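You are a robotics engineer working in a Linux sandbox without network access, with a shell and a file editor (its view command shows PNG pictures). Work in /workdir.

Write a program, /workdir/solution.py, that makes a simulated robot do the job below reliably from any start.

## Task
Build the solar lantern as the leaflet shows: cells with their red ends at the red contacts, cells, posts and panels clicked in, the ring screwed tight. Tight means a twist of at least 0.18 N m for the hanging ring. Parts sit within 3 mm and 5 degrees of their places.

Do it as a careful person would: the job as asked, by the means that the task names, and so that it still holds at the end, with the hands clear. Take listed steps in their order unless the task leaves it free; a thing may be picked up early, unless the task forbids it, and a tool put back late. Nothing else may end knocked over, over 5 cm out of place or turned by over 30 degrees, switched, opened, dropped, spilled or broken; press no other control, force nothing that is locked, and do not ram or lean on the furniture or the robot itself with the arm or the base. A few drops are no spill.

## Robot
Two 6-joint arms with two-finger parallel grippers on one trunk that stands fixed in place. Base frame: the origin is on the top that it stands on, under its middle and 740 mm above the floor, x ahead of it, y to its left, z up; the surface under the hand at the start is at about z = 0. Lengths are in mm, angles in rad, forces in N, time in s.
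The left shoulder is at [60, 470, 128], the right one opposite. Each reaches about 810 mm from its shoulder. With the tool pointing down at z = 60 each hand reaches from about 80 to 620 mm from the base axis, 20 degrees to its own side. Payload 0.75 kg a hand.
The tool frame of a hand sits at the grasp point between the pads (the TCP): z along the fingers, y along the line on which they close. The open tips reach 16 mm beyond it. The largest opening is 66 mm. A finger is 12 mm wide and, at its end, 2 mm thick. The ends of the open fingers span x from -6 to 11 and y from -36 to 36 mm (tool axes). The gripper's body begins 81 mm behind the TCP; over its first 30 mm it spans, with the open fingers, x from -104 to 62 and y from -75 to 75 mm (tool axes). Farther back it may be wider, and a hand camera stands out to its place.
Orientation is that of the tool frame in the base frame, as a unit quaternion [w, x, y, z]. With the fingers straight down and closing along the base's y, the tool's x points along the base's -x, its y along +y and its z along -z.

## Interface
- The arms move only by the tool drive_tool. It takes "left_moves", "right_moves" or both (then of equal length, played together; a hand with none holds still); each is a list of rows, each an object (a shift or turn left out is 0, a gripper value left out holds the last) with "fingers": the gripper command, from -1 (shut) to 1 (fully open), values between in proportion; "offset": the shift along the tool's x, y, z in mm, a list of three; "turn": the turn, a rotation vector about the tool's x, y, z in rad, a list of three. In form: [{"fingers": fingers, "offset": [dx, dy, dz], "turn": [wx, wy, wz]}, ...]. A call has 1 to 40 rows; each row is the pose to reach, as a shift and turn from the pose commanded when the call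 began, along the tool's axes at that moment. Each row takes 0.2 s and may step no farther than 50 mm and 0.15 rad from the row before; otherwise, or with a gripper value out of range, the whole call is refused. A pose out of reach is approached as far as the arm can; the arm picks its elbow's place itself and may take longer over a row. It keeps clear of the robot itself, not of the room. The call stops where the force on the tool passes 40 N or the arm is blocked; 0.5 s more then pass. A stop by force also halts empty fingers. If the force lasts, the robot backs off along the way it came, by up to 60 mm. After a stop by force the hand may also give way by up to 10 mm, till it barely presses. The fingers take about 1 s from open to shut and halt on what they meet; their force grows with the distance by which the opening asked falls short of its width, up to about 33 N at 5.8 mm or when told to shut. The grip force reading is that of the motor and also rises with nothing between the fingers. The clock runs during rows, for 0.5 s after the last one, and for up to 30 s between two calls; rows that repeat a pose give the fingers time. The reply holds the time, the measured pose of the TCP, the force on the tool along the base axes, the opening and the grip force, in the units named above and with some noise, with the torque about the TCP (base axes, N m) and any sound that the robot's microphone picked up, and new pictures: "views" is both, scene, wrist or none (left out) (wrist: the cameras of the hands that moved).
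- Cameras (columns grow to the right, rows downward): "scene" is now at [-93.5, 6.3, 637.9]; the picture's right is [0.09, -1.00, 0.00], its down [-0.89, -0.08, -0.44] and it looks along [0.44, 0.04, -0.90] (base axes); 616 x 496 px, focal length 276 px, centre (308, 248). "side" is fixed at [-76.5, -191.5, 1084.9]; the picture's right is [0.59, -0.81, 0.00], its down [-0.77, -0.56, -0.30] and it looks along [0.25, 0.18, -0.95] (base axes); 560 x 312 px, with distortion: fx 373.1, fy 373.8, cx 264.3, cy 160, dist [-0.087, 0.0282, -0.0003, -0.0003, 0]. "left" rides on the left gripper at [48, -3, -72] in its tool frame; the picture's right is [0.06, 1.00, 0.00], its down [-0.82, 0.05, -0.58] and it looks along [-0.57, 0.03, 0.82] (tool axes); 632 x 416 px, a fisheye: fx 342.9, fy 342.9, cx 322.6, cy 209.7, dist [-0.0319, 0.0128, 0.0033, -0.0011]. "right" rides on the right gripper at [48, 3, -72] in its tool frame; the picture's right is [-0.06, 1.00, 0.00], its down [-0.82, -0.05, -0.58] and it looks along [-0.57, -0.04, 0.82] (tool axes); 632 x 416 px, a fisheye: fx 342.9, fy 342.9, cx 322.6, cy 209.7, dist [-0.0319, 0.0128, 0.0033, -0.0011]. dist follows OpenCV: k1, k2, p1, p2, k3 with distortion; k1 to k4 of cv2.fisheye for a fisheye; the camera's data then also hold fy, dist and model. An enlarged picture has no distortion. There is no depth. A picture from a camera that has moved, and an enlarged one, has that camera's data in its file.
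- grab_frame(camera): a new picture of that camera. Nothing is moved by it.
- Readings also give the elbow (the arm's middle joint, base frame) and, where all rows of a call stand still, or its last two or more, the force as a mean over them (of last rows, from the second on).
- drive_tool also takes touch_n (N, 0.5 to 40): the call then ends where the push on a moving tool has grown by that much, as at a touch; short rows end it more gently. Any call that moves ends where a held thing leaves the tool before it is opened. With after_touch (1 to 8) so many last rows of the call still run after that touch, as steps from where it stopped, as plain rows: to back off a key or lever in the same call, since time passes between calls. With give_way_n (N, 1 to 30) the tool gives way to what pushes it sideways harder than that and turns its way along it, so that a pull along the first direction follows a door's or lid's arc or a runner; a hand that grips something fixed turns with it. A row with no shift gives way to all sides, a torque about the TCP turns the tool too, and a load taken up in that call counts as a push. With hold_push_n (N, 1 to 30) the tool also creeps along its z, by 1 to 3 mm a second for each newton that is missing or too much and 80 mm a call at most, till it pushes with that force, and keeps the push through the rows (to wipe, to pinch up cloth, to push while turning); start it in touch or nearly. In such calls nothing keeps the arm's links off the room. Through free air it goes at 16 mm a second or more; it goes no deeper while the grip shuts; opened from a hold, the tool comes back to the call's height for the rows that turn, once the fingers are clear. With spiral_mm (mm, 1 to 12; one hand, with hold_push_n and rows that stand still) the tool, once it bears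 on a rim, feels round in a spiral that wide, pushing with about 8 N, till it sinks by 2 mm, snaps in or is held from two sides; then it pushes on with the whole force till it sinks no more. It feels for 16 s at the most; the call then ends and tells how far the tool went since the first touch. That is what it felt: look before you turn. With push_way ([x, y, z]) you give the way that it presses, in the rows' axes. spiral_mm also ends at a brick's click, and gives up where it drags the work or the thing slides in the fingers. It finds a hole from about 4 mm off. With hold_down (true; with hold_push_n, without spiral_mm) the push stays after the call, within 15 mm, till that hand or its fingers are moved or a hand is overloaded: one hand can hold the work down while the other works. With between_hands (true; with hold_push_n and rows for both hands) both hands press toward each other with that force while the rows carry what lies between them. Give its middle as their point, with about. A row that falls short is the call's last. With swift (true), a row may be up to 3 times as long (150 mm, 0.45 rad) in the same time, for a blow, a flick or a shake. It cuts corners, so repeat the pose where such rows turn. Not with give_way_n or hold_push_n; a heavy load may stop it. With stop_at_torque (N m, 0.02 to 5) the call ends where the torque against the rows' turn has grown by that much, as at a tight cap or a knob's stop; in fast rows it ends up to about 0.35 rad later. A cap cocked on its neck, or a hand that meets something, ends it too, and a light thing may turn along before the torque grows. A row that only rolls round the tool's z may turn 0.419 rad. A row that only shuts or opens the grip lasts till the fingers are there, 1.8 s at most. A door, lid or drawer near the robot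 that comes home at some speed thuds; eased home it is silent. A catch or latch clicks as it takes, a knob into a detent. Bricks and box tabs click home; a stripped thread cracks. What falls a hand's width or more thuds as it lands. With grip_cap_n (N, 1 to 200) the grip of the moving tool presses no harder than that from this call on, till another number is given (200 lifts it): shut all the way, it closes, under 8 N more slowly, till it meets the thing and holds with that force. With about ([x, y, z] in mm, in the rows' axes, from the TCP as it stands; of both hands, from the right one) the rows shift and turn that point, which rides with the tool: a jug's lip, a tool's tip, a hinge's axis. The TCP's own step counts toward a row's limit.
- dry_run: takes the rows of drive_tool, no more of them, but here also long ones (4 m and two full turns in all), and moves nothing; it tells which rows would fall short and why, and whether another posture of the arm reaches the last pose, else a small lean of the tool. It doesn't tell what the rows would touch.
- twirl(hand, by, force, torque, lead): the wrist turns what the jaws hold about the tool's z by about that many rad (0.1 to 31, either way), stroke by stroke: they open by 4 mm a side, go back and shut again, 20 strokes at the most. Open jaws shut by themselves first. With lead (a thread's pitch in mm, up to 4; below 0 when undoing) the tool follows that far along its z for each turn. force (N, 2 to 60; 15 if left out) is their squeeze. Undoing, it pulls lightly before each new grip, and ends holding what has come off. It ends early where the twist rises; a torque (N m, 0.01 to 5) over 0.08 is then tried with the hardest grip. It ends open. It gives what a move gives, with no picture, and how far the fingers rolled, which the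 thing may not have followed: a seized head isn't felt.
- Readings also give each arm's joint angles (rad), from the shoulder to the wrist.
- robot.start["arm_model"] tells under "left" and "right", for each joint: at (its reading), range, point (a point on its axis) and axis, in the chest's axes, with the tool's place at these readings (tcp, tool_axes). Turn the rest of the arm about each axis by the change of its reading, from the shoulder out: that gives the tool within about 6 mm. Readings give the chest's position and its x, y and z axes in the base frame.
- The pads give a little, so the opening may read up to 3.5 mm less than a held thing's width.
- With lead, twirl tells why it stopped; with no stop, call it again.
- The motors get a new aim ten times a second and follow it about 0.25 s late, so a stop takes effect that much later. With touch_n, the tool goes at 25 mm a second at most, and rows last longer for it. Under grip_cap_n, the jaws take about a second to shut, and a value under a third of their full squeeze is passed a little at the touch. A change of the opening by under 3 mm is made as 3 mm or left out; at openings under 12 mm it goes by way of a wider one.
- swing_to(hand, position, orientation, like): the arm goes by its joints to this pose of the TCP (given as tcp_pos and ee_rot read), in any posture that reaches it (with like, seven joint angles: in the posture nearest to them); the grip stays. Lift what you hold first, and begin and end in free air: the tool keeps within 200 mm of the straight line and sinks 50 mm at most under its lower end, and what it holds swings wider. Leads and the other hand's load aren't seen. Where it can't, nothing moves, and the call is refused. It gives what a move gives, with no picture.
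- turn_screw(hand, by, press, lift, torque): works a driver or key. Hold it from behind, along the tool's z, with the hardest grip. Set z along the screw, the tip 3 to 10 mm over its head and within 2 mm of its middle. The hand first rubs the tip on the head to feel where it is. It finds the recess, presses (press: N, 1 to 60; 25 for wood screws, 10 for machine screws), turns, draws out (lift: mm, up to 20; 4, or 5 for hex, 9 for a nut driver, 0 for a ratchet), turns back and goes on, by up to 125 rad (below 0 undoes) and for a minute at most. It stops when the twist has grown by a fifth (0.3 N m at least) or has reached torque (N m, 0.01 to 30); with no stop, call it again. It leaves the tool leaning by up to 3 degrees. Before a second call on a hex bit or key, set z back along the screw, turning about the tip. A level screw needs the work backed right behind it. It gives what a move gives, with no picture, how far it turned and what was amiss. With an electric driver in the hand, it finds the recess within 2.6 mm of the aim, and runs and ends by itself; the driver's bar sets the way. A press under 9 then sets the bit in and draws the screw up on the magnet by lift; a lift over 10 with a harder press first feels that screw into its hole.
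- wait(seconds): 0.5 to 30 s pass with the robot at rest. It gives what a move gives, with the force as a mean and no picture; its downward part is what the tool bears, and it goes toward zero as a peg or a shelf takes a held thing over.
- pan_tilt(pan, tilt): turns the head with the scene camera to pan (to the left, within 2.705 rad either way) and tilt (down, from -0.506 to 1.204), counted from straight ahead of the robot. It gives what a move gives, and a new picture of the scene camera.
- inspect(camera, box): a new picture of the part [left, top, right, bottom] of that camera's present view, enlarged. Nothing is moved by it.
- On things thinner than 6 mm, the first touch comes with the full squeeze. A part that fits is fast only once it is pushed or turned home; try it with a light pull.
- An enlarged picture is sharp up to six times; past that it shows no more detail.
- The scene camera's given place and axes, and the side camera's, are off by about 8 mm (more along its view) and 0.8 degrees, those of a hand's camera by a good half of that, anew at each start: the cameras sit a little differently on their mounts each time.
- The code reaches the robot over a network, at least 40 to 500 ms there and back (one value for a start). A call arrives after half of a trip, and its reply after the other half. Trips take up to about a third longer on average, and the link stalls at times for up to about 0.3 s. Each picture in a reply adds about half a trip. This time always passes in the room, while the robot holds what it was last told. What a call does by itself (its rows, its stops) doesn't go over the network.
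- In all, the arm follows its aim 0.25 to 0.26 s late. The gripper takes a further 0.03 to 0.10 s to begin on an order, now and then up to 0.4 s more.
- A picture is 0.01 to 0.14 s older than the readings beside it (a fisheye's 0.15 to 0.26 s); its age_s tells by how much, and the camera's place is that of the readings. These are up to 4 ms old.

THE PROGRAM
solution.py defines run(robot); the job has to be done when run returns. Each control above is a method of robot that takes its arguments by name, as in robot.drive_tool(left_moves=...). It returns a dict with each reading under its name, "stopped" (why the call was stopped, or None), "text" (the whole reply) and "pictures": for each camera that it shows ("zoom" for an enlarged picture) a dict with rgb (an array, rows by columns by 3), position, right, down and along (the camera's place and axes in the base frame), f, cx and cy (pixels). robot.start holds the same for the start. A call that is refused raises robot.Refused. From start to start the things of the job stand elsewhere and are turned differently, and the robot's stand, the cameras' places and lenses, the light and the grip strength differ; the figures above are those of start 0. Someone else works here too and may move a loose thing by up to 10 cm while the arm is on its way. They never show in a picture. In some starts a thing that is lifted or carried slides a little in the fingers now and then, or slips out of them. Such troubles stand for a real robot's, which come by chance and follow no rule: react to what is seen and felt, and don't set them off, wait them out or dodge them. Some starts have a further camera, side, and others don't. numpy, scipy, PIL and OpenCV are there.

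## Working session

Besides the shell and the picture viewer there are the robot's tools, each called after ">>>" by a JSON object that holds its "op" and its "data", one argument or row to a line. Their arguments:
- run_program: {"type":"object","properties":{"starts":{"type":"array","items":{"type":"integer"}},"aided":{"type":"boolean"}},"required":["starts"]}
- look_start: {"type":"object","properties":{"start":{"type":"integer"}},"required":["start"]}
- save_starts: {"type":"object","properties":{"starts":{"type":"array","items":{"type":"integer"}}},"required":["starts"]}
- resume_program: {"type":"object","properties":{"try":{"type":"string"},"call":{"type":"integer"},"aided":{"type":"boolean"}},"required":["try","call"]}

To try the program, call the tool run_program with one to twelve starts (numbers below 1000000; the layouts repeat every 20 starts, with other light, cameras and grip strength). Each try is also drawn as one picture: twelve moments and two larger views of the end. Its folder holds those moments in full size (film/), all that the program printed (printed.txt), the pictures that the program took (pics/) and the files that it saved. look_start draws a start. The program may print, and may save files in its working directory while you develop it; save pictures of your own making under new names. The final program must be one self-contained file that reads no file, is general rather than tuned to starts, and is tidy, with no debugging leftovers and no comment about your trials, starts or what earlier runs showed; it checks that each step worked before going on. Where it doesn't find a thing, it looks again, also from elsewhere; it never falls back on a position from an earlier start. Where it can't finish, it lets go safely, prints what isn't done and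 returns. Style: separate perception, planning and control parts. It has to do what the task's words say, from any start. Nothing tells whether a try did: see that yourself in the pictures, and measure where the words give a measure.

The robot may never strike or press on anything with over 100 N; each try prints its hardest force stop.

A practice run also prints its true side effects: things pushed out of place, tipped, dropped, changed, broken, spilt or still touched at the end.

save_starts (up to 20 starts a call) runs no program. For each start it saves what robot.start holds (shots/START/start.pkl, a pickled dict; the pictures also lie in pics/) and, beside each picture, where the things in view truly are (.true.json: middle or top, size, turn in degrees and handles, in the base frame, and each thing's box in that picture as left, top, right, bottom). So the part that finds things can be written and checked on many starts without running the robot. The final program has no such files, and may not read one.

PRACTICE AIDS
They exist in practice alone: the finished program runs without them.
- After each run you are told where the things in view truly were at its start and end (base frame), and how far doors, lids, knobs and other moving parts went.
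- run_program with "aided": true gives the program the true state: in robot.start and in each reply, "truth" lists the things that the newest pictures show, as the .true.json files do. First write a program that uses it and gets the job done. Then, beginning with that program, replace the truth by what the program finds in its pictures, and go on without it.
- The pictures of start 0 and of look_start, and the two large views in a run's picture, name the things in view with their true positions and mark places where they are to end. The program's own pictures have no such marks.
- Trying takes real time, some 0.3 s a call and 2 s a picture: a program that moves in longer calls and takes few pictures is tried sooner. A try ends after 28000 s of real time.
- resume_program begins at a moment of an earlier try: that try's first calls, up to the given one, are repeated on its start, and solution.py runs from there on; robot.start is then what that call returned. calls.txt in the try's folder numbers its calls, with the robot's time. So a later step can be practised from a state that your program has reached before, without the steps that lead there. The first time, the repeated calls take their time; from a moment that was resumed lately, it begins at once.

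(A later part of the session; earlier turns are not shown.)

```bash
cd /workdir && cat src/c_track.py src/d_find.py
```

```text
# ---------------------------------------------------------------- perception: fitting shapes to pictures

OPPONENT = np.array([[1 / 3, 1 / 3, 1 / 3], [1.3, -1.3, 0], [-0.65, -0.65, 1.3]]).T
SLIDE = 26


def tone(rgb):
    """Log brightness and two log colour ratios."""
    return np.log(np.maximum(rgb, 0) + 25.0) @ OPPONENT


class View:
    """A picture and the frame of the camera that took it."""

    def __init__(self, picture, camera):
        self.camera = camera
        self.rgb = np.asarray(picture["rgb"], np.float32)
        self.height, self.width = self.rgb.shape[:2]
        self.f = float(picture["f"])
        self.centre = np.array([picture["cx"], picture["cy"]]) - 0.5
        self.dist = np.array(picture["dist"]) if picture.get("model") == "fisheye" else None
        self.smooth = cv2.GaussianBlur(self.rgb, (0, 0), 0.7)
        self.source, self.halved, self.gradients = self, None, {}

    def coarser(self, level):
        """The same view at 1 / 2 ** level of its size."""
        if level == 0:
            return self
        if self.halved is None:
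            half = self.halved = copy.copy(self)
            half.smooth = cv2.pyrDown(self.smooth)
            half.height, half.width = half.smooth.shape[:2]
            half.f, half.centre, half.gradients = self.f / 2, self.centre / 2, {}
        return self.halved.coarser(level - 1)

    def slopes(self, scale):
        """The gradients of the three tones in the picture shrunk by scale, with a blank border."""
        if scale not in self.gradients:
            small = cv2.resize(self.smooth, None, fx=1 / scale, fy=1 / scale, interpolation=cv2.INTER_AREA)
            tones = cv2.GaussianBlur(tone(small).astype(np.float32), (0, 0), 0.8)
            slopes = np.dstack([cv2.Sobel(tones, cv2.CV_32F, *order) / 3 for order in ((1, 0), (0, 1))])
            self.gradients[scale] = np.pad(slopes, ((SLIDE, SLIDE + 2), (SLIDE, SLIDE + 2), (0, 0)))
        return self.gradients[scale]

    def project(self, points):
        return self.project_local(self.camera.pose.inv()(np.atleast_2d(points)))

    def project_local(self, points):
        if self.dist is None:
            return points[:, :2] / np.maximum(points[:, 2:], 1.0) * self.f + self.centre
        off_axis = np.hypot(points[:, 0], points[:, 1]) + 1e-9
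        angle = np.arctan2(off_axis, points[:, 2])
        bent = angle * np.polyval(np.r_[self.dist[::-1], 1], np.minimum(angle, 1.4) ** 2)
        return points[:, :2] * (bent / off_axis * self.f)[:, None] + self.centre

    def rays(self, pixels):
        xy = (np.atleast_2d(pixels) - self.centre) / self.f
        if self.dist is None:
            return unit(np.c_[xy, np.ones(len(xy))]) @ self.camera.pose.R.T
        bent = np.hypot(xy[:, 0], xy[:, 1]) + 1e-9
        angle = bent
        for _ in range(6):
            angle = bent / np.polyval(np.r_[self.dist[::-1], 1], angle ** 2)
        return np.c_[xy * (np.sin(angle) / bent)[:, None], np.cos(angle)] @ self.camera.pose.R.T

    def on_level(self, pixels, z):
        """Where the rays through these pixels meet the level z."""
        rays, eye = self.rays(pixels), self.camera.pose.p
        return eye + rays * ((z - eye[2]) / rays[:, 2:])

    def inside(self, pixels, margin=0):
        return ((pixels >= margin) & (pixels < [self.width - 1 - margin, self.height - 1 - margin])).all(-1)

    def colours(self, pixels):
        grid = np.asarray(pixels, np.float32).reshape(len(pixels), -1, 2)
        return cv2.remap(self.smooth, grid, None, cv2.INTER_LINEAR, borderMode=cv2.BORDER_REPLICATE)


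def cast(bodies, eye, rays):
    """What each ray meets first: its distance, expected tone, the tone's spread and the body."""
    depth = np.where(rays[:, 2] < -0.05, eye[2] / np.maximum(-rays[:, 2], 0.05), np.inf)
    depth[depth > 600 + eye[2]] = np.inf
    paint = np.where(np.isfinite(depth)[:, None], PAINTS["table"], PAINTS["room"]).astype(float)
    upward, met = np.ones(len(rays)), np.full(len(rays), -1)
    for index, body in enumerate(bodies):
        pose = body.pose
        reach, normal, solid = body.shape.cast(pose.inv()(eye), rays @ pose.R)
        first = reach < depth
        if first.any():
            depth[first], met[first] = reach[first], index
            upward[first] = normal[first] @ pose.R[2]
            paint[first] = np.array([PAINTS[s.paint] for s in body.shape.solids])[solid[first]]
    shade = 0.66 + 0.34 * np.maximum(upward, -0.3)
    return depth, tone(paint[:, :3] * shade[:, None]), paint[:, 3], met


class Outline:
    """Points on the edges of one body that a view should show, with the contrast expected there."""

    def __init__(self, view, body, others, spacing=5.0):
        self.view, self.body = view, body
        shape, pose, eye = body.shape, body.pose, view.camera.pose.p
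        facing = shape.normals @ pose.inv()(eye) > shape.offsets
        one, two = facing[shape.edges[:, 2]], facing[shape.edges[:, 3]]
        edges = shape.edges[np.where(shape.edges[:, 4], one != two, one | two)]
        corners = view.project(pose(shape.vertices))
        lengths = np.minimum(np.linalg.norm(corners[edges[:, 0]] - corners[edges[:, 1]], axis=1), 900)
        ends = np.cumsum(np.r_[0, lengths])
        marks = np.arange(spacing / 2, ends[-1], spacing)
        index = np.searchsorted(ends, marks, side="right") - 1
        self.ends, self.share = edges[index, :2], ((marks - ends[index]) / lengths[index])[:, None]
        start, finish = shape.vertices[self.ends[:, 0]], shape.vertices[self.ends[:, 1]]
        self.points = start + (finish - start) * self.share
        self.pixels = view.project(pose(self.points))
        along = unit(view.project(pose(self.points + 0.1 * unit(finish - start))) - self.pixels)
        self.normals = along[:, ::-1] * [1, -1]
        self.keep(view.inside(self.pixels, 4) & (view.camera.pose.inv()(pose(self.points))[:, 2] > 10))

        bodies = [body] + [b for b in others if b is not body]
        sight = pose(self.points) - eye
        self.depth = np.linalg.norm(sight, axis=1)
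        self.keep(cast(bodies, eye, unit(sight))[0] > self.depth - 0.7)
        sides = [cast(bodies, eye, view.rays(self.pixels + self.normals * step)) for step in (-1.2, 1.2)]
        self.tones = np.stack([side[1] for side in sides], 1)
        self.spread = np.stack([side[2] for side in sides], 1)
        self.contrast = self.tones[:, 1] - self.tones[:, 0]
        clear = np.linalg.norm(self.contrast, axis=1) > 0.09
        clear |= (self.spread.max(1) > 1.5) & (sides[0][3] != sides[1][3])
        for depth, _, _, met in sides:
            clear &= (met == 0) | (depth > self.depth - 4)
        self.keep(clear)

    def __len__(self):
        return len(self.points)

    def keep(self, mask):
        for name, value in list(vars(self).items()):
            if isinstance(value, np.ndarray):
                setattr(self, name, value[mask])

    def search(self, reach):
        """Find the likeliest edges of the picture across each point, up to reach pixels away."""
        steps = np.arange(-reach - 3, reach + 4)
        line = self.pixels[:, None] + self.normals[:, None] * steps[:, None]
        along = (self.normals[:, ::-1] * [1, -1])[:, None]
        profile = sum(self.view.colours(line + along * shift) for shift in (-1.5, 0, 1.5)) / 3
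        steep = np.linalg.norm((profile[:, 2:] - profile[:, :-2]) @ OPPONENT, axis=2)
        left, middle, right = steep[:, 1:-3], steep[:, 2:-2], steep[:, 3:-1]
        offsets = steps[3:-3] + 0.5 * (right - left) / np.maximum(2 * middle - left - right, 1e-3)
        tones = tone(profile)
        before, after = tones[:, 1:-5], tones[:, 5:-1]
        change = after - before
        size = np.linalg.norm(change, axis=2)
        wanted = np.linalg.norm(self.contrast, axis=1)[:, None]
        agree = (change * unit(self.contrast)[:, None]).sum(2) / (size + 1e-9)
        unsure = (self.spread.max(1) > 1.5)[:, None] & (wanted < 0.45)
        agree = np.where(unsure, np.maximum(np.abs(agree), 0.7), agree)
        worth = np.clip((agree - 0.3) / 0.55, 0, 1) * np.clip(size / (0.05 + 0.25 * wanted), 0, 1) ** 2
        for side, seen in enumerate((before, after)):
            miss = (seen - self.tones[:, side, None]) / (self.spread[:, side, None, None] * [0.55, 0.65, 0.6])
            worth = worth / (1 + (miss ** 2).sum(2) ** 2 / 4)
        worth *= (middle > left) & (middle >= right) & (middle > 2.5) & self.view.inside(line[:, 3:-3], 2)
        best = np.argsort(-worth, axis=1)[:, :4]
        self.worth = np.take_along_axis(worth, best, 1)
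        self.offsets = np.take_along_axis(offsets, best, 1)

    def match(self, sigma):
        """How far each point lies from its edge, and how much that counts."""
        moved = ((self.view.project(self.body.pose(self.points)) - self.pixels) * self.normals).sum(1)
        miss = self.offsets - moved[:, None]
        weight = self.worth * np.exp(-0.5 * (miss / sigma) ** 2)
        total = weight.sum(1)
        return (weight * miss).sum(1) / (total + 1e-12), total / (total + 0.15)

    def jacobian(self, nodes, normals=None):
        """Pixels across the edge for each twist of each free frame."""
        normals = self.normals if normals is None else normals
        world = self.body.pose(self.points)
        here = self.view.project(world)
        slope = np.stack([((self.view.project(world + 0.05 * axis) - here) * normals).sum(1) / 0.05
                          for axis in np.eye(3)], 1)
        carriers, holders = self.body.chain(), self.view.camera.chain()
        J = np.zeros((len(world), 6 * len(nodes)))
        for i, node in enumerate(nodes):
            sign = (node in carriers) - (node in holders)
            if sign:
                pose = node.pose
                J[:, 6 * i:6 * i + 6] = sign * np.c_[slope @ pose.R, np.cross(world - pose.p, slope) @ pose.R]
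        return J

    def noise(self):
        """Pixel error of one point, widened since neighbours err together."""
        return 2.5 * np.hypot(0.4, 0.1 * self.view.f / self.depth)

    def trust(self):
        """Bold edges count more than faint creases."""
        return np.clip(np.linalg.norm(self.contrast, axis=1) / 0.5, 0.3, 1.3)

    def support(self):
        """The share of the points that lie on a fitting edge."""
        if not len(self):
            return 0.0
        tolerance = np.hypot(1.0, 0.3 * self.view.f / self.depth)[:, None]
        return float(np.average(self.match(tolerance)[1] > 0.5, weights=self.trust()))


def spread(xy=0.0, z=0.0, lean=0.0, yaw=0.0):
    """Standard deviations (mm, degrees) of a frame along and about its own axes."""
    return np.r_[np.ones(2) * xy, z, np.radians(np.r_[np.ones(2) * lean, yaw])] + 1e-5


class Fit:
    """Moves free frames so that the shapes' edges fall on the pictures' edges."""

    def __init__(self, free, others):
        self.nodes = list(free)
        self.others = others
        self.priors = [node.local for node in self.nodes]
        self.stiffness = 1 / np.concatenate([free[node] for node in self.nodes]) ** 2
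        self.outlines = []
        self.covariance = np.diag(1 / self.stiffness)

    def state(self):
        return [node.local for node in self.nodes]

    def restore(self, state):
        for node, local in zip(self.nodes, state):
            node.local = local

    def drift(self):
        return np.concatenate([prior.twist_to(node.local) for prior, node in zip(self.priors, self.nodes)])

    def step(self, rows):
        H, g = np.diag(self.stiffness), -self.stiffness * self.drift()
        for J, miss, weight in rows:
            H += J.T @ (J * weight[:, None])
            g += J.T @ (miss * weight)
        self.covariance = np.linalg.inv(H)
        for node, twist in zip(self.nodes, (self.covariance @ g).reshape(-1, 6)):
            node.local = node.local.nudged(twist)

    def trace(self, sights, spacing):
        outlines = [Outline(view, body, self.others, spacing) for view, bodies in sights for body in bodies]
        return [outline for outline in outlines if len(outline)]

    def refine(self, sights, play=1.0, finest=True):
        """sights pairs each view with the bodies to fit in it; play is how far off they may be, in mm."""
        passes = [play / 2 ** i for i in range(8) if i == 0 or play / 2 ** i > 0.45]
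        for error in passes[:None if finest else 3]:
            self.outlines, reaches = [], []
            for view, bodies in sights:
                for body in bodies:
                    pixels = error * view.f / np.linalg.norm(body.centre - view.camera.pose.p)
                    level = int(np.clip(np.ceil(np.log2(pixels / 6)), 0, 3))
                    for outline in self.trace([(view.coarser(level), [body])], 3.0 if level else 4.5):
                        reaches.append(int(np.clip(1.5 * pixels / 2 ** level + 1, 3, 14)))
                        outline.search(reaches[-1])
                        self.outlines.append(outline)
            jacobians = [outline.jacobian(self.nodes) for outline in self.outlines]
            for share in np.linspace(1, 0, 7):
                rows = []
                for outline, J, reach in zip(self.outlines, jacobians, reaches):
                    sigma = 0.9 * (reach / 1.8) ** share
                    miss, weight = outline.match(sigma)
                    rows.append((J, miss, weight * outline.trust() / (outline.noise() ** 2 + sigma ** 2)))
                self.step(rows)
        return self

    def support(self, body=None, view=None):
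        """Share and number of the traced points that the pictures bear out."""
        chosen = [o for o in self.outlines if body in (None, o.body) and view in (None, o.view.source)]
        found = sum(o.support() * len(o) for o in chosen)
        return found / max(1, sum(map(len, chosen))), found

    def shifts(self, view, bodies, reach, count):
        """Slide the bodies' outline over the picture: its best shifts and their scores."""
        scale = max(1.0, reach / SLIDE)
        outlines = self.trace([(view, bodies)], 2.5 * scale + 2)
        if sum(map(len, outlines)) < 8:
            return outlines, []
        r = int(reach / scale + 1e-6)
        slopes = view.slopes(scale)[SLIDE - r:, SLIDE - r:]
        score = np.zeros((2 * r + 1, 2 * r + 1), np.float32)
        for o in outlines:
            wanted = np.linalg.norm(o.contrast, axis=1)
            filters = (o.normals[:, :, None] * unit(o.contrast)[:, None]).reshape(-1, 6).astype(np.float32)
            for (u, v), mix, size in zip(np.round((o.pixels + 0.5) / scale - 0.5).astype(int), filters, wanted):
                window = slopes[v:v + 2 * r + 1, u:u + 2 * r + 1]
                score += np.clip(window @ mix / (0.04 + 0.35 * size), -0.2, 1) * min(1.0, 0.3 + size)
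        score /= sum(map(len, outlines)) + 10
        rows, columns = np.nonzero(score == cv2.dilate(score, np.ones((5, 5), np.uint8)))
        best = np.argsort(-score[rows, columns])[:count]
        return outlines, [(score[rows[i], columns[i]], (np.array([columns[i], rows[i]]) - r) * scale) for i in best]

    def follow(self, outlines, shift):
        """Move the free frames so that the outlines shift by so many pixels."""
        count = sum(map(len, outlines))
        for _ in range(3):
            rows = []
            for o in outlines:
                miss = o.pixels + shift - o.view.project(o.body.pose(o.points))
                for axis in range(2):
                    J = o.jacobian(self.nodes, np.tile(np.eye(2)[axis], (len(o), 1)))
                    rows.append((J, miss[:, axis], np.full(len(o), 1.0 / count)))
            self.step(rows)

    def acquire(self, view, bodies, reach, variants=(), tries=3, play=5.0):
        """Search widely. Each variant is a frame and a twist to try on it first."""
        start, found = self.state(), []
        for node, twist in [(self.nodes[0], np.zeros(6))] + list(variants):
            self.restore(start)
            node.local = node.local.nudged(twist)
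            outlines, peaks = self.shifts(view, bodies, reach, 2)
            found += [(score, shift, outlines, self.state()) for score, shift in peaks]
        best, priors = (-1, start), self.priors
        for _, shift, outlines, state in sorted(found, key=lambda entry: -entry[0])[:tries]:
            self.restore(state)
            self.priors = state
            self.follow(outlines, shift)
            self.priors = priors
            self.refine([(view, bodies)], play, finest=False)
            share, count = self.support()
            merit = share * np.sqrt(count) * np.exp(-0.01 * (self.stiffness * self.drift() ** 2).sum())
            if merit > best[0]:
                best = merit, self.state()
        self.restore(best[1])
        return self.refine([(view, bodies)])


# ---------------------------------------------------------------- perception: cameras and their calibration

TABLE_GREY = np.array([135.0, 140.0, 142.0])


def camera_pose(picture):
    return Pose(picture["position"], from_axes(picture["right"], picture["down"], picture["along"]))


class Camera:
    """One of the robot's cameras, with its colours balanced on the bare table."""

    def __init__(self, link, name, body):
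        self.link, self.name, self.body = link, name, body
        self.whole = View(link.robot.start["pictures"][name], body)
        self.gain = np.ones(3)

    def balance(self, around, others):
        view = self.view()
        points = np.array(around) * [1, 1, 0] + np.vstack([circle(r, 0) for r in (80, 95, 110)])
        pixels = view.project(points)
        bare = view.inside(pixels, 3) & (cast(others, self.body.pose.p, view.rays(pixels))[3] < 0)
        if bare.sum() > 10:
            self.gain = self.gain * TABLE_GREY / np.median(view.colours(pixels[bare])[:, 0], axis=0)

    def view(self, points=None, margin=12):
        """A new picture, enlarged to the given points if that shows them better."""
        box = None
        if points is not None:
            size = np.array([self.whole.width, self.whole.height])
            pixels = np.clip(self.whole.project(points), 0, size)
            middle, half = (pixels.min(0) + pixels.max(0)) / 2, np.maximum(np.ptp(pixels, axis=0) / 2 + margin, 40)
            box = np.r_[np.maximum(middle - half, 0), np.minimum(middle + half, size)].astype(int)
        if box is None or max(box[2:] - box[:2]) > 440:
            picture = self.link.call("grab_frame", camera=self.name)["pictures"][self.name]
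        else:
            picture = self.link.call("inspect", camera=self.name, box=box.tolist())["pictures"]["zoom"]
        return View(dict(picture, rgb=picture["rgb"] * self.gain), self.body)


def corners_of(bodies):
    return np.vstack([body.pose(body.shape.vertices) for body in bodies])


@dataclass
class Sighting:
    """A landmark's pose in a camera's frame; hand is None for the scene camera."""
    hand: object
    q: np.ndarray
    landmark: Body
    seen: Pose
    whitening: np.ndarray


class Calibration:
    """Finds the joints' offsets and the cameras' mounts from sightings of things that lie flat."""

    def __init__(self, hands, scene):
        self.hands, self.scene = hands, scene
        self.given = [hand.camera.local for hand in hands] + [scene.local]
        self.values = np.zeros(30)
        self.sightings, self.tips = [], []

    def add(self, hand, view, landmark, others):
        """Fit a landmark that is closely placed already, and keep what the view says of it."""
        fit = Fit({landmark: spread(30, 30, 4, 4)}, others)
        before = fit.state()
        fit.refine([(view, [landmark])], 0.8)
        covariance = fit.covariance + np.diag(spread(0.25, 0.35, 0.2, 0.08) ** 2)
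        self.sightings.append(Sighting(hand, hand and hand.q, landmark, view.camera.pose.inv() @ landmark.pose,
                                       np.linalg.cholesky(np.linalg.inv(covariance)).T))
        fit.restore(before)

    def add_fingers(self, hand):
        """Keep where the hand's camera, as it is mounted now, sees the fingertips."""
        tips = FINGERTIP + [[0, s * WIDEST / 2, 0] for s in SIDES]
        self.tips.append((hand, tips, hand.camera.local.inv()(tips)))

    def apply(self, values):
        for hand, given, own in zip(self.hands, self.given, values[:24].reshape(2, 12)):
            hand.offsets, hand.camera.local = own[:6], given.nudged(own[6:])
        self.scene.local = self.given[2].nudged(values[24:30])

    def solve(self):
        """Returns each sighting's miss, in standard deviations."""
        landmarks = list({s.landmark: None for s in self.sightings})
        starts = [flat(*part.pose.p[:2], part.kind.rest, part.pose.yaw) for part in landmarks]
        arm = np.r_[np.full(6, 0.04), spread(4, 5, 0.5, 0.5)]
        scale = np.r_[arm, arm, spread(8, 14, 0.9, 0.9), np.tile([60, 60, 0.3], len(starts))]

        def misses(scaled):
            values = scaled * scale
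            self.apply(values)
            for landmark, start, (x, y, yaw) in zip(landmarks, starts, values[30:].reshape(-1, 3)):
                landmark.place(start.nudged([x, y, 0, 0, 0, yaw]))
            rows = []
            for s in self.sightings:
                eye = s.hand.pose_at(s.q) @ s.hand.camera.local if s.hand else self.scene.pose
                rows.append(s.whitening @ s.landmark.pose.twist_to(eye @ s.seen))
            rows += [(hand.camera.local(seen) - tips).ravel() / 0.3 for hand, tips, seen in self.tips]
            return np.concatenate(rows + [scaled])

        result = least_squares(misses, np.r_[self.values, np.zeros(3 * len(starts))] / scale,
                               loss="soft_l1", f_scale=2.0, max_nfev=20, ftol=1e-3)
        rest = misses(result.x)
        self.values = (result.x * scale)[:30]
        for hand in self.hands:
            hand.update(hand.q, hand.width)
        return np.linalg.norm(rest[:6 * len(self.sightings)].reshape(-1, 6), axis=1) / np.sqrt(6)


# ---------------------------------------------------------------- perception: finding things


class Part(Body):
    def __init__(self, kind, pose):
        super().__init__(kind.shape, pose)
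        self.kind = kind


def likeness(tones, wanted):
    """From 0 to 1, how like the wanted tones these are."""
    chroma = 0.13 + 0.3 * np.linalg.norm(wanted[..., 1:], axis=-1)
    miss = tones - wanted
    return np.exp(-0.5 * ((miss[..., 0] / 0.3) ** 2 + (miss[..., 1:] ** 2).sum(-1) / chroma ** 2))


def filling(view, body, others):
    """How well the colours inside a body's outline match its paints."""
    pixels = view.project(body.pose(body.shape.vertices))
    low, high = np.maximum(pixels.min(0), 0), np.minimum(pixels.max(0), [view.width - 1, view.height - 1])
    if (high - low).min() < 3:
        return 0.0
    grid = np.stack(np.meshgrid(*np.linspace(low, high, 36).T), -1).reshape(-1, 2)
    _, wanted, _, met = cast([body] + [b for b in others if b is not body], view.camera.pose.p, view.rays(grid))
    if (met == 0).sum() < 10:
        return 0.0
    seen, wanted = tone(view.colours(grid[met == 0])[:, 0]), wanted[met == 0]
    even = np.abs(seen[:, 0] - wanted[:, 0] - np.median(seen[:, 0] - wanted[:, 0])) < 0.15
    return float(likeness(seen, wanted).mean() * (0.4 + 0.6 * even.mean()))


def in_workspace(points):
    return (points[..., 0] > -60) & (points[..., 0] < 620) & (np.abs(points[..., 1]) < 480)


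def yaw_variants(body, angles):
    """Twists that turn a body about the vertical."""
    return [(body, np.r_[0, 0, 0, body.pose.R[2] * np.radians(a)]) for a in angles if a]


def redness(view, part, pose):
    """How red the picture is where the part's red pieces would be."""
    pieces = [solid.vertices.mean(0) for solid in part.shape.solids if solid.paint in ("red", "rust")]
    return tone(view.colours(view.project(pose(pieces)))[:, 0])[:, 1].mean()


def sweep(view, kind, rest, others):
    """Slide a kind's outline, turned every way, over each patch of a view that has its colour and no known body.

    Returns (score, pose) of the likeliest places."""
    middle = rest(kind.shape.centre * [1, 1, 0] + [0, 0, np.median(kind.shape.skin[:, 2])])
    grid = np.stack(np.meshgrid(np.arange(0, view.width, 4), np.arange(0, view.height, 4)), -1).reshape(-1, 2)
    colour = likeness(tone(view.colours(grid)[:, 0]), tone(0.85 * np.array(PAINTS[kind.key][:3])))
    grid = grid[(colour > 0.3) & in_workspace(view.on_level(grid, middle[2]))]
    grid = grid[cast(others, view.camera.pose.p, view.rays(grid))[3] < 0]
    patches, counts = np.unique(grid // (4 * SLIDE), axis=0, return_counts=True)
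    period = np.clip(kind.period if rest.lean < 1 else 180, 1, 180)
    step = np.clip(900 / np.ptp(rest(kind.shape.vertices), axis=0)[:2].max(), 6, 23)
    found = []
    for anchor in (patches[counts > 3] + 0.5) * 4 * SLIDE:
        for yaw in np.linspace(-period / 2, period / 2, int(period / step) + 1, endpoint=False):
            def lying_at(pixel):
                return Pose(view.on_level(pixel, middle[2])[0] - rot_z(yaw) @ middle, rot_z(yaw)) @ rest

            trial = Body(kind.shape, lying_at(anchor))
            for score, shift in Fit({trial: spread()}, []).shifts(view, [trial], 2 * SLIDE, 3)[1]:
                if np.abs(grid - (anchor + shift)).max(1).min() < 14:
                    found.append((score, lying_at(anchor + shift)))
    return found


def confirm(view, part, others, doubt=0.7):
    """Fit a part that lies within some millimetres of where it is placed; returns how well it matches."""
    def refined(play):
        free = {part: upright(part.pose, spread(10, doubt, 1.5, 15 if part.kind.period else 0))}
        return Fit(free, others).refine([(view, [part])], play)

    refined(6.0)
    if part.kind.period > 180:
        part.local = max([part.local, part.local @ flat(0, 0, 0, 180)], key=lambda pose: redness(view, part, pose))
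    return refined(2.0).support()[0] * np.sqrt(filling(view, part, others))


def upright(pose, deviations):
    """Deviations along and about the room's axes, as they apply in a frame that lies at this pose."""
    return np.sqrt(deviations.reshape(2, 3) ** 2 @ pose.R ** 2).ravel()


def overlap(a, b):
    return min(one.shape.clearance(one.pose.inv()(two.pose(two.shape.skin))).min() for one, two in ((a, b), (b, a))) < 2


def find_parts(views, kinds, others, doubt=0.7):
    """Look for one part for each entry of kinds; returns those that were found."""
    found, missing = [], list(kinds)
    for _ in range(2):
        candidates, known = [], others + found
        for kind in dict.fromkeys(missing):
            places = [(score, pose, view) for view in views for score, pose in sweep(view, kind, flat(0, 0, kind.rest), known)]
            tried = []
            for _, pose, view in sorted(places, key=lambda entry: -entry[0]):
                part = Part(kind, pose)
                if (len(tried) < 4 + 2 * missing.count(kind) and view.inside(view.project(corners_of([part]))).mean() > 0.7
                        and all(np.linalg.norm(part.centre - other.centre) > (20 if match > 0.55 else 4) for match, other in tried)):
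                    tried.append((confirm(view, part, known, doubt), part))
            candidates += tried
        for match, part in sorted(candidates, key=lambda entry: -entry[0]):
            if match > 0.42 and part.kind in missing and not any(overlap(part, other) for other in found):
                missing.remove(part.kind)
                found.append(part)
    return found
```

```bash
cd /workdir && cat src/e_kin.py src/f_arm.py
```

```text
# ---------------------------------------------------------------- planning: kinematics

JOINTS = [0, 1, 3, 4, 5, 6]
ELBOW_LIMIT = -548.0    # a wall stands to the right of the work top


class Chain:
    """An arm's six joints as its motors reckon them."""

    def __init__(self, model, chest):
        self.zero = np.array(model["at"])[JOINTS]
        self.limits = np.array(model["range"])[JOINTS]
        self.points = np.array(model["point"])[JOINTS] + chest
        self.axes = unit(np.array(model["axis"])[JOINTS])
        self.tip = Pose(np.add(model["tcp"], chest), from_axes(*model["tool_axes"]))

    def walk(self, q):
        """The joints' axes and points, and the tool's pose."""
        R, shift = np.eye(3), np.zeros(3)
        axes, points = np.empty((6, 3)), np.empty((6, 3))
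        for i, angle in enumerate(q - self.zero):
            axes[i], points[i] = R @ self.axes[i], R @ self.points[i] + shift
            R = R @ rot(self.axes[i] * angle)
            shift = points[i] - R @ self.points[i]
        return axes, points, Pose(shift, R) @ self.tip

    def pose(self, q):
        return self.walk(q)[2]

    def jacobian(self, q, point):
        """How a point that rides with the tool shifts and turns with each joint."""
        axes, points, _ = self.walk(q)
        return np.vstack([np.cross(axes, point - points).T, axes.T])

    def weight(self, q):
        """The torques, in N m, that the arm's own weight puts on its joints."""
        axes, points, tool = self.walk(q)
        torques = np.zeros(6)
        for newtons, place, carriers in ((6.5, points[2], 2), (2.0, points[4], 3), (7.0, tool([-8, 0, -125]), 6)):
            torques[:carriers] -= newtons * np.cross(axes, place - points)[:carriers, 2] / 1000
        return torques

    def seed(self, pose):
        """Joints that reach toward the pose with the elbow up."""
        foot = self.points[0]
        azimuth = [np.arctan2(p[1] - foot[1], p[0] - foot[0]) for p in (pose([0, 0, -200]), self.points[4])]
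        waist = self.zero[0] + self.axes[0, 2] * wrap(azimuth[0] - azimuth[1], 2 * np.pi)
        q = np.array([waist, 0, 1.6, 0, 1.5, 0])
        axes, _, tool = self.walk(q)
        between = tool.R.T @ pose.R
        q[5] = np.arctan2(between[1, 0] - between[0, 1], between[0, 0] + between[1, 1]) * (axes[5] @ tool.R[:, 2])
        return q

    def solve(self, pose, near=None):
        """The joints for a pose, next to near if that is given; None if there are none."""
        q = self.seed(pose) if near is None else np.array(near, float)
        for _ in range(25):
            axes, points, tool = self.walk(q)
            miss = np.r_[(pose.p - tool.p) / 300, rotvec(pose.R @ tool.R.T)]
            if np.abs(miss).max() < 1e-6:
                return q if near is not None else np.r_[q[:5], wrap(q[5], 2 * np.pi)]
            J = np.vstack([np.cross(axes, tool.p - points).T / 300, axes.T])
            step = np.linalg.solve(J.T @ J + 1e-6 * np.eye(6), J.T @ miss)
            q += step * min(1.0, 0.5 / np.abs(step).max())
        return None


class Hand:
    """Where one gripper truly is: its chain, with the joints' offsets that were found by sight."""

    def __init__(self, side, start):
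        self.side = side
        self.chain = Chain(start["arm_model"][side], np.array(start["chest position"]))
        self.offsets = np.zeros(6)
        self.q, self.width, self.load = self.chain.zero, WIDEST, None
        self.tool = Body(palm_shape())
        self.camera = Body(lens_shape(), self.chain.tip.inv() @ camera_pose(start["pictures"][side]), self.tool)
        self.fingers = [Body(finger_shape(s), parent=self.tool) for s in SIDES]
        self.pinch = Body(local=PINCH, parent=self.tool)
        self.bodies = [self.tool, self.camera] + self.fingers
        self.update(self.q, WIDEST)

    @property
    def foot(self):
        return self.chain.points[0] * [1, 1, 0]

    @property
    def grip(self):
        """The tool's pose in the frame of the part that it holds."""
        return (self.pinch.local @ self.load.local).inv()

    def update(self, q, width):
        self.q, self.width = q, width
        self.tool.local = self.pose_at(q)
        for s, finger in zip(SIDES, self.fingers):
            finger.local = Pose([0, s * width / 2, 0])

    def pose_at(self, q):
        return self.chain.pose(q + self.offsets)

    def joints_for(self, pose, near=None):
        """The motor angles that put the tool at this pose, or None."""
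        true = self.chain.solve(pose, None if near is None else near + self.offsets)
        return None if true is None else true - self.offsets

    def leeway(self, q):
        """How far, in rad, a posture is from the joints' limits, a straight wrist and the wall."""
        if q is None:
            return -1.0
        elbow = self.chain.walk(q + self.offsets)[1][2]
        limits = self.chain.limits
        return min(np.min(q - limits[:, 0]), np.min(limits[:, 1] - q), q[4] - 0.3, (elbow[1] - ELBOW_LIMIT) / 300)

    def pieces(self, pose, width=None, loaded=True):
        """The shapes and poses of the gripper, and of its load, with the tool at this pose."""
        width = self.width if width is None else width
        pieces = [(self.tool.shape, pose), (self.camera.shape, pose @ self.camera.local)]
        pieces += [(finger.shape, pose @ Pose([0, s * width / 2, 0])) for s, finger in zip(SIDES, self.fingers)]
        if loaded and self.load:
            pieces.append((self.load.shape, pose @ self.grip.inv()))
        return pieces

    def imagined(self, pose, width, part=None, grip=None):
        """A copy of this hand at another pose, to plan with."""
        ghost = copy.copy(self)
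        ghost.q, ghost.width = self.joints_for(pose), width
        ghost.pinch, ghost.load = Body(), part and Body(part.shape, grip.inv())
        return ghost

    def azimuth(self, point):
        """The direction, in degrees, from the shoulder to a point."""
        return np.degrees(np.arctan2(point[1] - self.foot[1], point[0] - self.foot[0]))


# ---------------------------------------------------------------- planning: room, routes and grips

FOOT_RIM = 118.0
SIDESTEPS = [np.zeros(3)] + [rot_z(a) @ [r, 0, 0] for r in (25, 55, 110) for a in (180, 0, 120, -120, 60, -60)]


class Room:
    """Everything that a hand has to keep clear of."""

    def __init__(self, bodies):
        self.things = [(body.shape, body.pose.inv(), body.centre, body.pose(body.shape.skin)) for body in bodies]

    def clearance(self, pieces, enough=15.0):
        least = enough
        for shape, pose in pieces:
            corners, centre, into_piece = pose(shape.vertices), pose(shape.centre), pose.inv()
            low, high = corners.min(0) - enough, corners.max(0) + enough
            least = min(least, corners[:, 2].min())
            for other, into_other, middle, skin in self.things:
                if np.linalg.norm(middle - centre) < shape.radius + other.radius + enough:
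                    near = skin[((skin > low) & (skin < high)).all(1)]
                    if len(near):
                        least = min(least, shape.clearance(into_piece(near)).min())
                    least = min(least, other.clearance(into_other(corners)).min())
        return least


def stride(a, b):
    """The length of a step between two poses, with a turn counted at 200 mm a radian."""
    distance, angle = gap(a, b)
    return max(distance, 200 * np.radians(angle))


def straight(hand, q, goal):
    """Postures along a straight line from posture q to a pose; None if it leaves the arm's reach."""
    start, path = hand.pose_at(q), [q]
    for share in np.linspace(0, 1, int(stride(start, goal) / 8) + 2)[1:]:
        path.append(hand.joints_for(start.toward(goal, share), path[-1]))
        if path[-1] is None:
            return None
    return path


def plan_route(hand, room, goal):
    """Postures from the present one to the goal, with as wide a berth as can be had; None if there are none."""
    return next(filter(None, (route_over(hand, room, goal, margin) for margin in (12.0, 7.0, 4.0))), None)


def route_over(hand, room, goal, margin):
    """Up as far as need be, across, and down."""
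    ends = [hand.q, hand.joints_for(goal)]
    if hand.leeway(ends[1]) < 0:
        return None
    poses = [hand.pose_at(q) for q in ends]
    least = min([margin] + [room.clearance(hand.pieces(pose)) - 1.5 for pose in poses])

    def clear(path, wanted):
        return (all(hand.leeway(q) > min(0, hand.leeway(hand.q)) - 0.02 for q in path)
                and all(room.clearance(hand.pieces(hand.pose_at(q))) >= wanted for q in path))

    def climb(q, pose, height):
        for aside in SIDESTEPS:
            above = pose.shifted(rot_z(hand.azimuth(pose.p)) @ aside).raised(max(0, height - pose.p[2]))
            if clear([hand.joints_for(above, q)], margin):
                path = straight(hand, q, above)
                if path and clear(path[1:-1], least):
                    return path
        return None

    lowest = min(pose.p[2] for pose in poses)
    for height in np.arange(lowest, max(lowest + 100, 360), 25):
        up = climb(ends[0], poses[0], height)
        down = up and climb(ends[1], poses[1], height)
        if down:
            count = int(np.abs(down[-1] - up[-1]) @ [30, 25, 20, 12, 12, 7]) + 3
            across = list(np.linspace(up[-1], down[-1], count))
            if clear(across, margin - 1):
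                return up + across[1:-1] + down[::-1]
    return None


def ease(hand, room, stations):
    """How well the hand fits at each (pose, opening) of a list: more is better, below 0 it doesn't."""
    q, leeway = None, 0.25
    for pose, _ in stations:
        q = hand.joints_for(pose, q)
        leeway = min(leeway, hand.leeway(q))
        if leeway < 0.01:
            return -1.0
    clearance = min(room.clearance(hand.pieces(pose, width, loaded=False), 8.0) for pose, width in stations)
    return -1.0 if clearance < 0.2 else np.sqrt(clearance) + 4 * leeway - 0.15 * abs(q[3]) - 0.05 * abs(q[5])


def way_out(hand, part):
    """The tool's poses that lift a part. One that lies under the rim of the arm's foot is tipped up and drawn out first."""
    tool, skin = hand.tool.pose, part.pose(part.shape.skin)
    reach = np.linalg.norm(skin[:, :2] - hand.foot[:2], axis=1)
    if reach.min() > FOOT_RIM or skin[:, 2].max() > 35:
        return [tool.raised(25)]
    along = unit(part.pose.R[:, 0] * [1, 1, 0])
    along *= np.sign(along @ (part.centre - hand.foot))
    heel = Pose(skin[reach.argmin()])
    turn = np.cross(along, [0, 0, 1]) * 8 / (along @ (tool(FINGERTIP) - heel.p))
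    tipped = (heel @ Pose(R=rot(turn)) @ heel.inv() @ tool).raised(2)
    drawn = tipped.shifted(along * (FOOT_RIM - reach.min() + 2))
    return [tipped, drawn, Pose(drawn.p, tool.R).raised(20)]


def backed(pose, distance):
    return pose @ Pose([0, 0, -distance])


@dataclass
class Grasp:
    hand: Hand
    grip: Pose      # the tool in the part's frame
    take: Pose      # the turn that relabels the part's frame before it is taken
    put: Pose       # the turn of the part in its seat
    merit: float


def plan_grasps(hand, room, part, seat):
    """The ways in which this hand can take a part and put it on its seat, best first."""
    kind, grasps = part.kind, []

    def taking(tool):
        wide = min(kind.width + 12, WIDEST)
        return [(tool, wide), (tool.raised(25), kind.width), (backed(tool, 20), wide), (backed(tool, 45), WIDEST)]

    def putting(tool):
        loose = kind.width + 2.5
        return [(tool, loose), (backed(tool, 15), loose), (backed(tool, 40), loose), (tool.raised(kind.entry + 10), kind.width)]

    for grip in kind.grips:
        best = []
        for place, stations in ((part.pose, taking), (seat, putting)):
            options = [(ease(hand, room, stations(place @ Pose(R=R) @ grip)), Pose(R=R)) for R in kind.alike]
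            best.append(max(options, key=lambda option: option[0]))
            if best[-1][0] < 0:
                break
        else:
            grasps.append(Grasp(hand, grip, best[0][1], best[1][1], best[0][0] + best[1][0] - 0.02 * (180 - grip.lean)))
    for grasp in sorted(grasps, key=lambda grasp: -grasp.merit):
        laden = hand.imagined((part.pose @ grasp.take @ grasp.grip).raised(25), kind.width, part, grasp.grip)
        if plan_route(laden, room, (seat @ grasp.put @ grasp.grip).raised(kind.entry + 10)):
            yield grasp


def gaze(hand, point, yaw, tilt, distance):
    """The tool's pose that shows a point in the camera's free half, just beyond the fingertips."""
    R = hand_down(yaw, tilt)
    return Pose(point - R @ (hand.camera.local.p * [1, 0, 1] + distance * unit([-0.38, 0, 1])), R)


# ---------------------------------------------------------------- control

STIFFNESS = np.array([43.0, 265.0, 227.0, 78.0, 37.0, 10.4])    # N m per rad
DRAG = np.array([4.5, 0.3, 0.3, 2.0, 1.3, 3.7]) / 1000          # rad of lag from friction without load
NOTCH = 0.0008                                                  # half a step of a motor, in rad


class Setback(Exception):
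    """Something did not go as planned."""


class Link:
    """Calls the robot, and keeps the hands' models abreast of its readings."""

    def __init__(self, robot):
        self.robot = robot
        self.hands = [Hand(side, robot.start) for side in ("left", "right")]
        self.clicks = 0
        self.reply = robot.start

    def call(self, name, **arguments):
        try:
            reply = getattr(self.robot, name)(**arguments)
        except self.robot.Refused as refusal:
            raise Setback(f"{name} was refused: {refusal}") from refusal
        self.clicks += "heard: snap" in reply["text"]
        if "left_tcp_pos" in reply:
            self.reply = reply
            for hand in self.hands:
                angles = np.array(reply[f"{hand.side}_joint angles"])[JOINTS]
                q = hand.chain.solve(Pose(reply[f"{hand.side}_tcp_pos"], hand.chain.pose(angles).R), angles)
                hand.update(angles if q is None else q, reply[f"{hand.side}_grip_width"])
        return reply


class Arm:
    """Drives one soft arm, aiming each joint ahead of its goal by what weight and friction cost it."""

    def __init__(self, link, hand):
        self.link, self.hand, self.chain = link, hand, hand.chain
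        self.way = np.ones(6)
        self.bias = np.zeros((2, 6))
        self.aim = hand.q - self.chain.weight(hand.q) / STIFFNESS
        self.in_step = False

    def lag(self, q, way):
        sag = self.chain.weight(q) / STIFFNESS
        return sag - way * (DRAG + 0.56 * np.abs(sag)) + np.where(way > 0, *self.bias)

    def neutral(self):
        """The aim at which friction alone holds each joint where it is."""
        return self.hand.q - self.chain.weight(self.hand.q) / STIFFNESS - self.bias.mean(0)

    def synchronise(self):
        """After a stop the commanded pose is uncertain; in free air, command it outright."""
        if not self.in_step:
            self.aim = self.neutral()
            pose = self.chain.pose(self.aim)
            *xyz, w = Rotation.from_matrix(pose.R).as_quat().tolist()
            like = np.insert(self.aim, 2, 0.0).tolist()
            self.link.call("swing_to", hand=self.hand.side, position=pose.p.tolist(), orientation=[w, *xyz], like=like)
            self.in_step = True

    def send(self, aims, **options):
        """Play a list of joint aims, one a row. Returns why it was stopped, or None."""
        while aims:
            origin, rows = self.chain.pose(self.aim), []
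            for aim in aims[:40]:
                twist = origin.twist_to(self.chain.pose(aim))
                if np.linalg.norm(twist[3:]) > 2.9:
                    break
                rows.append({"offset": twist[:3].tolist(), "turn": twist[3:].tolist()})
            reply = self.link.call("drive_tool", **{f"{self.hand.side}_moves": rows}, **options)
            if reply["stopped"]:
                self.aim, self.in_step = self.neutral(), False
                return reply["stopped"]
            self.aim, aims = aims[len(rows) - 1], aims[len(rows):]
        return None

    def spaced(self, aims, pace):
        """Fill in aims so that no step is longer than pace."""
        filled = [self.aim]
        for aim in aims:
            count = int(stride(self.chain.pose(filled[-1]), self.chain.pose(aim)) / pace) + 1
            filled += list(np.linspace(filled[-1], aim, count + 1)[1:])
        return filled[1:]

    def follow(self, path, pace=24.0, free=True, **options):
        """Go along a list of postures, easing in and out. In free air the misses teach the lag."""
        poses = [self.chain.pose(q) for q in path]
        lengths = np.cumsum([0] + [stride(a, b) + 1e-6 for a, b in zip(poses, poses[1:])])
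        marks, step = [0.0], 0.0
        while marks[-1] < lengths[-1]:
            step = min(pace, 2 * step + 4, 0.45 * (lengths[-1] - marks[-1]) + 0.8)
            marks.append(marks[-1] + step)
        postures = np.array([np.interp(marks[1:], lengths, angles) for angles in np.transpose(path)]).T
        sent, driven, aims = self.hand.q, np.zeros(6, bool), [self.neutral()]
        for q in postures:
            moving = (np.abs(q - sent) > NOTCH) | (driven & ((q - sent) * self.way > 0))
            self.way = np.where(moving, np.sign(q - sent), self.way)
            sent, driven = np.where(moving, q, sent), driven | moving
            aims.append(np.where(moving, q - self.lag(q, self.way), aims[-1]))
        stopped = self.send(self.spaced(aims[1:], 29.0) + aims[-1:], **options)
        if free and not stopped:
            miss = np.clip(self.hand.q - sent, -0.008, 0.008) * driven
            self.bias = np.clip(self.bias + 0.35 * miss * [self.way > 0, self.way < 0], -0.02, 0.02)
        return stopped

    def slide(self, goal, pace=10.0, free=True, **options):
        """Move the tool straight to a pose."""
        path = straight(self.hand, self.hand.q, goal)
        if path is None or self.hand.leeway(path[-1]) < -0.05:
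            raise Setback("a pose is out of reach")
        return self.follow(path, pace, free, **options)

    def travel(self, room, goal):
        self.synchronise()
        route = plan_route(self.hand, room, goal)
        if route is None:
            raise Setback("there is no free route")
        stopped = self.follow(route, 20.0 if self.hand.load else 26.0)
        if stopped:
            raise Setback(f"the arm was stopped: {stopped}")

    def settle(self, goal, point, tolerance=1.3):
        """Bring the tool to a pose, judged at a point that is given in its frame."""
        for _ in range(3):
            if np.linalg.norm(self.hand.tool.pose(point) - goal(point)) < tolerance and gap(self.hand.tool.pose, goal)[1] < 0.7:
                break
            self.slide(goal)

    def motion(self, point):
        """How a point, given in the tool's frame, shifts and turns with each joint."""
        return self.chain.jacobian(self.hand.q + self.hand.offsets, self.hand.tool.pose(point))

    def nudge(self, step):
        """One short move of some joints."""
        q, moving = self.hand.q + step, np.abs(step) > NOTCH / 2
        self.way = np.where(moving, np.sign(step), self.way)
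        aim = np.where(moving, q - self.lag(q, self.way), self.neutral())
        return self.send(self.spaced([aim], 8.0) + [aim])

    def trim(self, goal, point, tolerance=0.25):
        """Aim with the wrist's finer steps, so that a dip takes the point to its goal. Returns how far it shifted."""
        start = self.hand.tool.pose(point)
        for attempt in range(10):
            pose, J = self.hand.tool.pose, self.motion(point)
            miss = np.r_[goal(point) - pose(point), rotvec(goal.R @ pose.R.T)[2]]
            step = np.linalg.solve(J[[0, 1, 2, 5]][:, [1, 3, 4, 5]], miss)[1:]
            needed = np.abs(step) * [*np.linalg.norm(J[:2, 3:5], axis=0), 45] > tolerance + 0.04 * attempt
            if not needed.any():
                break
            self.nudge(np.r_[0, 0, 0, np.clip(step * needed, -0.03, 0.03)])
        return np.linalg.norm(self.hand.tool.pose(point) - start)

    def dip(self, depth, point):
        """Lower a point by the shoulder alone, which takes it along a path that can be foreseen."""
        return self.nudge(-np.eye(6)[1] * depth / self.motion(point)[2, 1])

    def press(self, force, point):
        """Push straight down at a point, given in the tool's frame, and keep pushing."""
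        q = self.hand.q
        twist = self.motion(point)[2] * -force / 1000 / STIFFNESS
        pushing = np.abs(twist) > NOTCH
        self.way = np.where(pushing, np.sign(twist), self.way)
        aim = np.where(pushing, q - self.lag(q, self.way) + twist, self.neutral())
        return self.send(self.spaced([aim], 3.0) + [aim] * 2)

    def relax(self):
        """Take the force off the tool without moving it."""
        self.send(self.spaced([self.neutral()], 6.0))

    def jaws(self, width, **options):
        command = float(np.clip(2 * width / WIDEST - 1, -1, 1))
        self.link.call("drive_tool", **{f"{self.hand.side}_moves": [{"fingers": command}]}, **options)
        return self.hand.width
```

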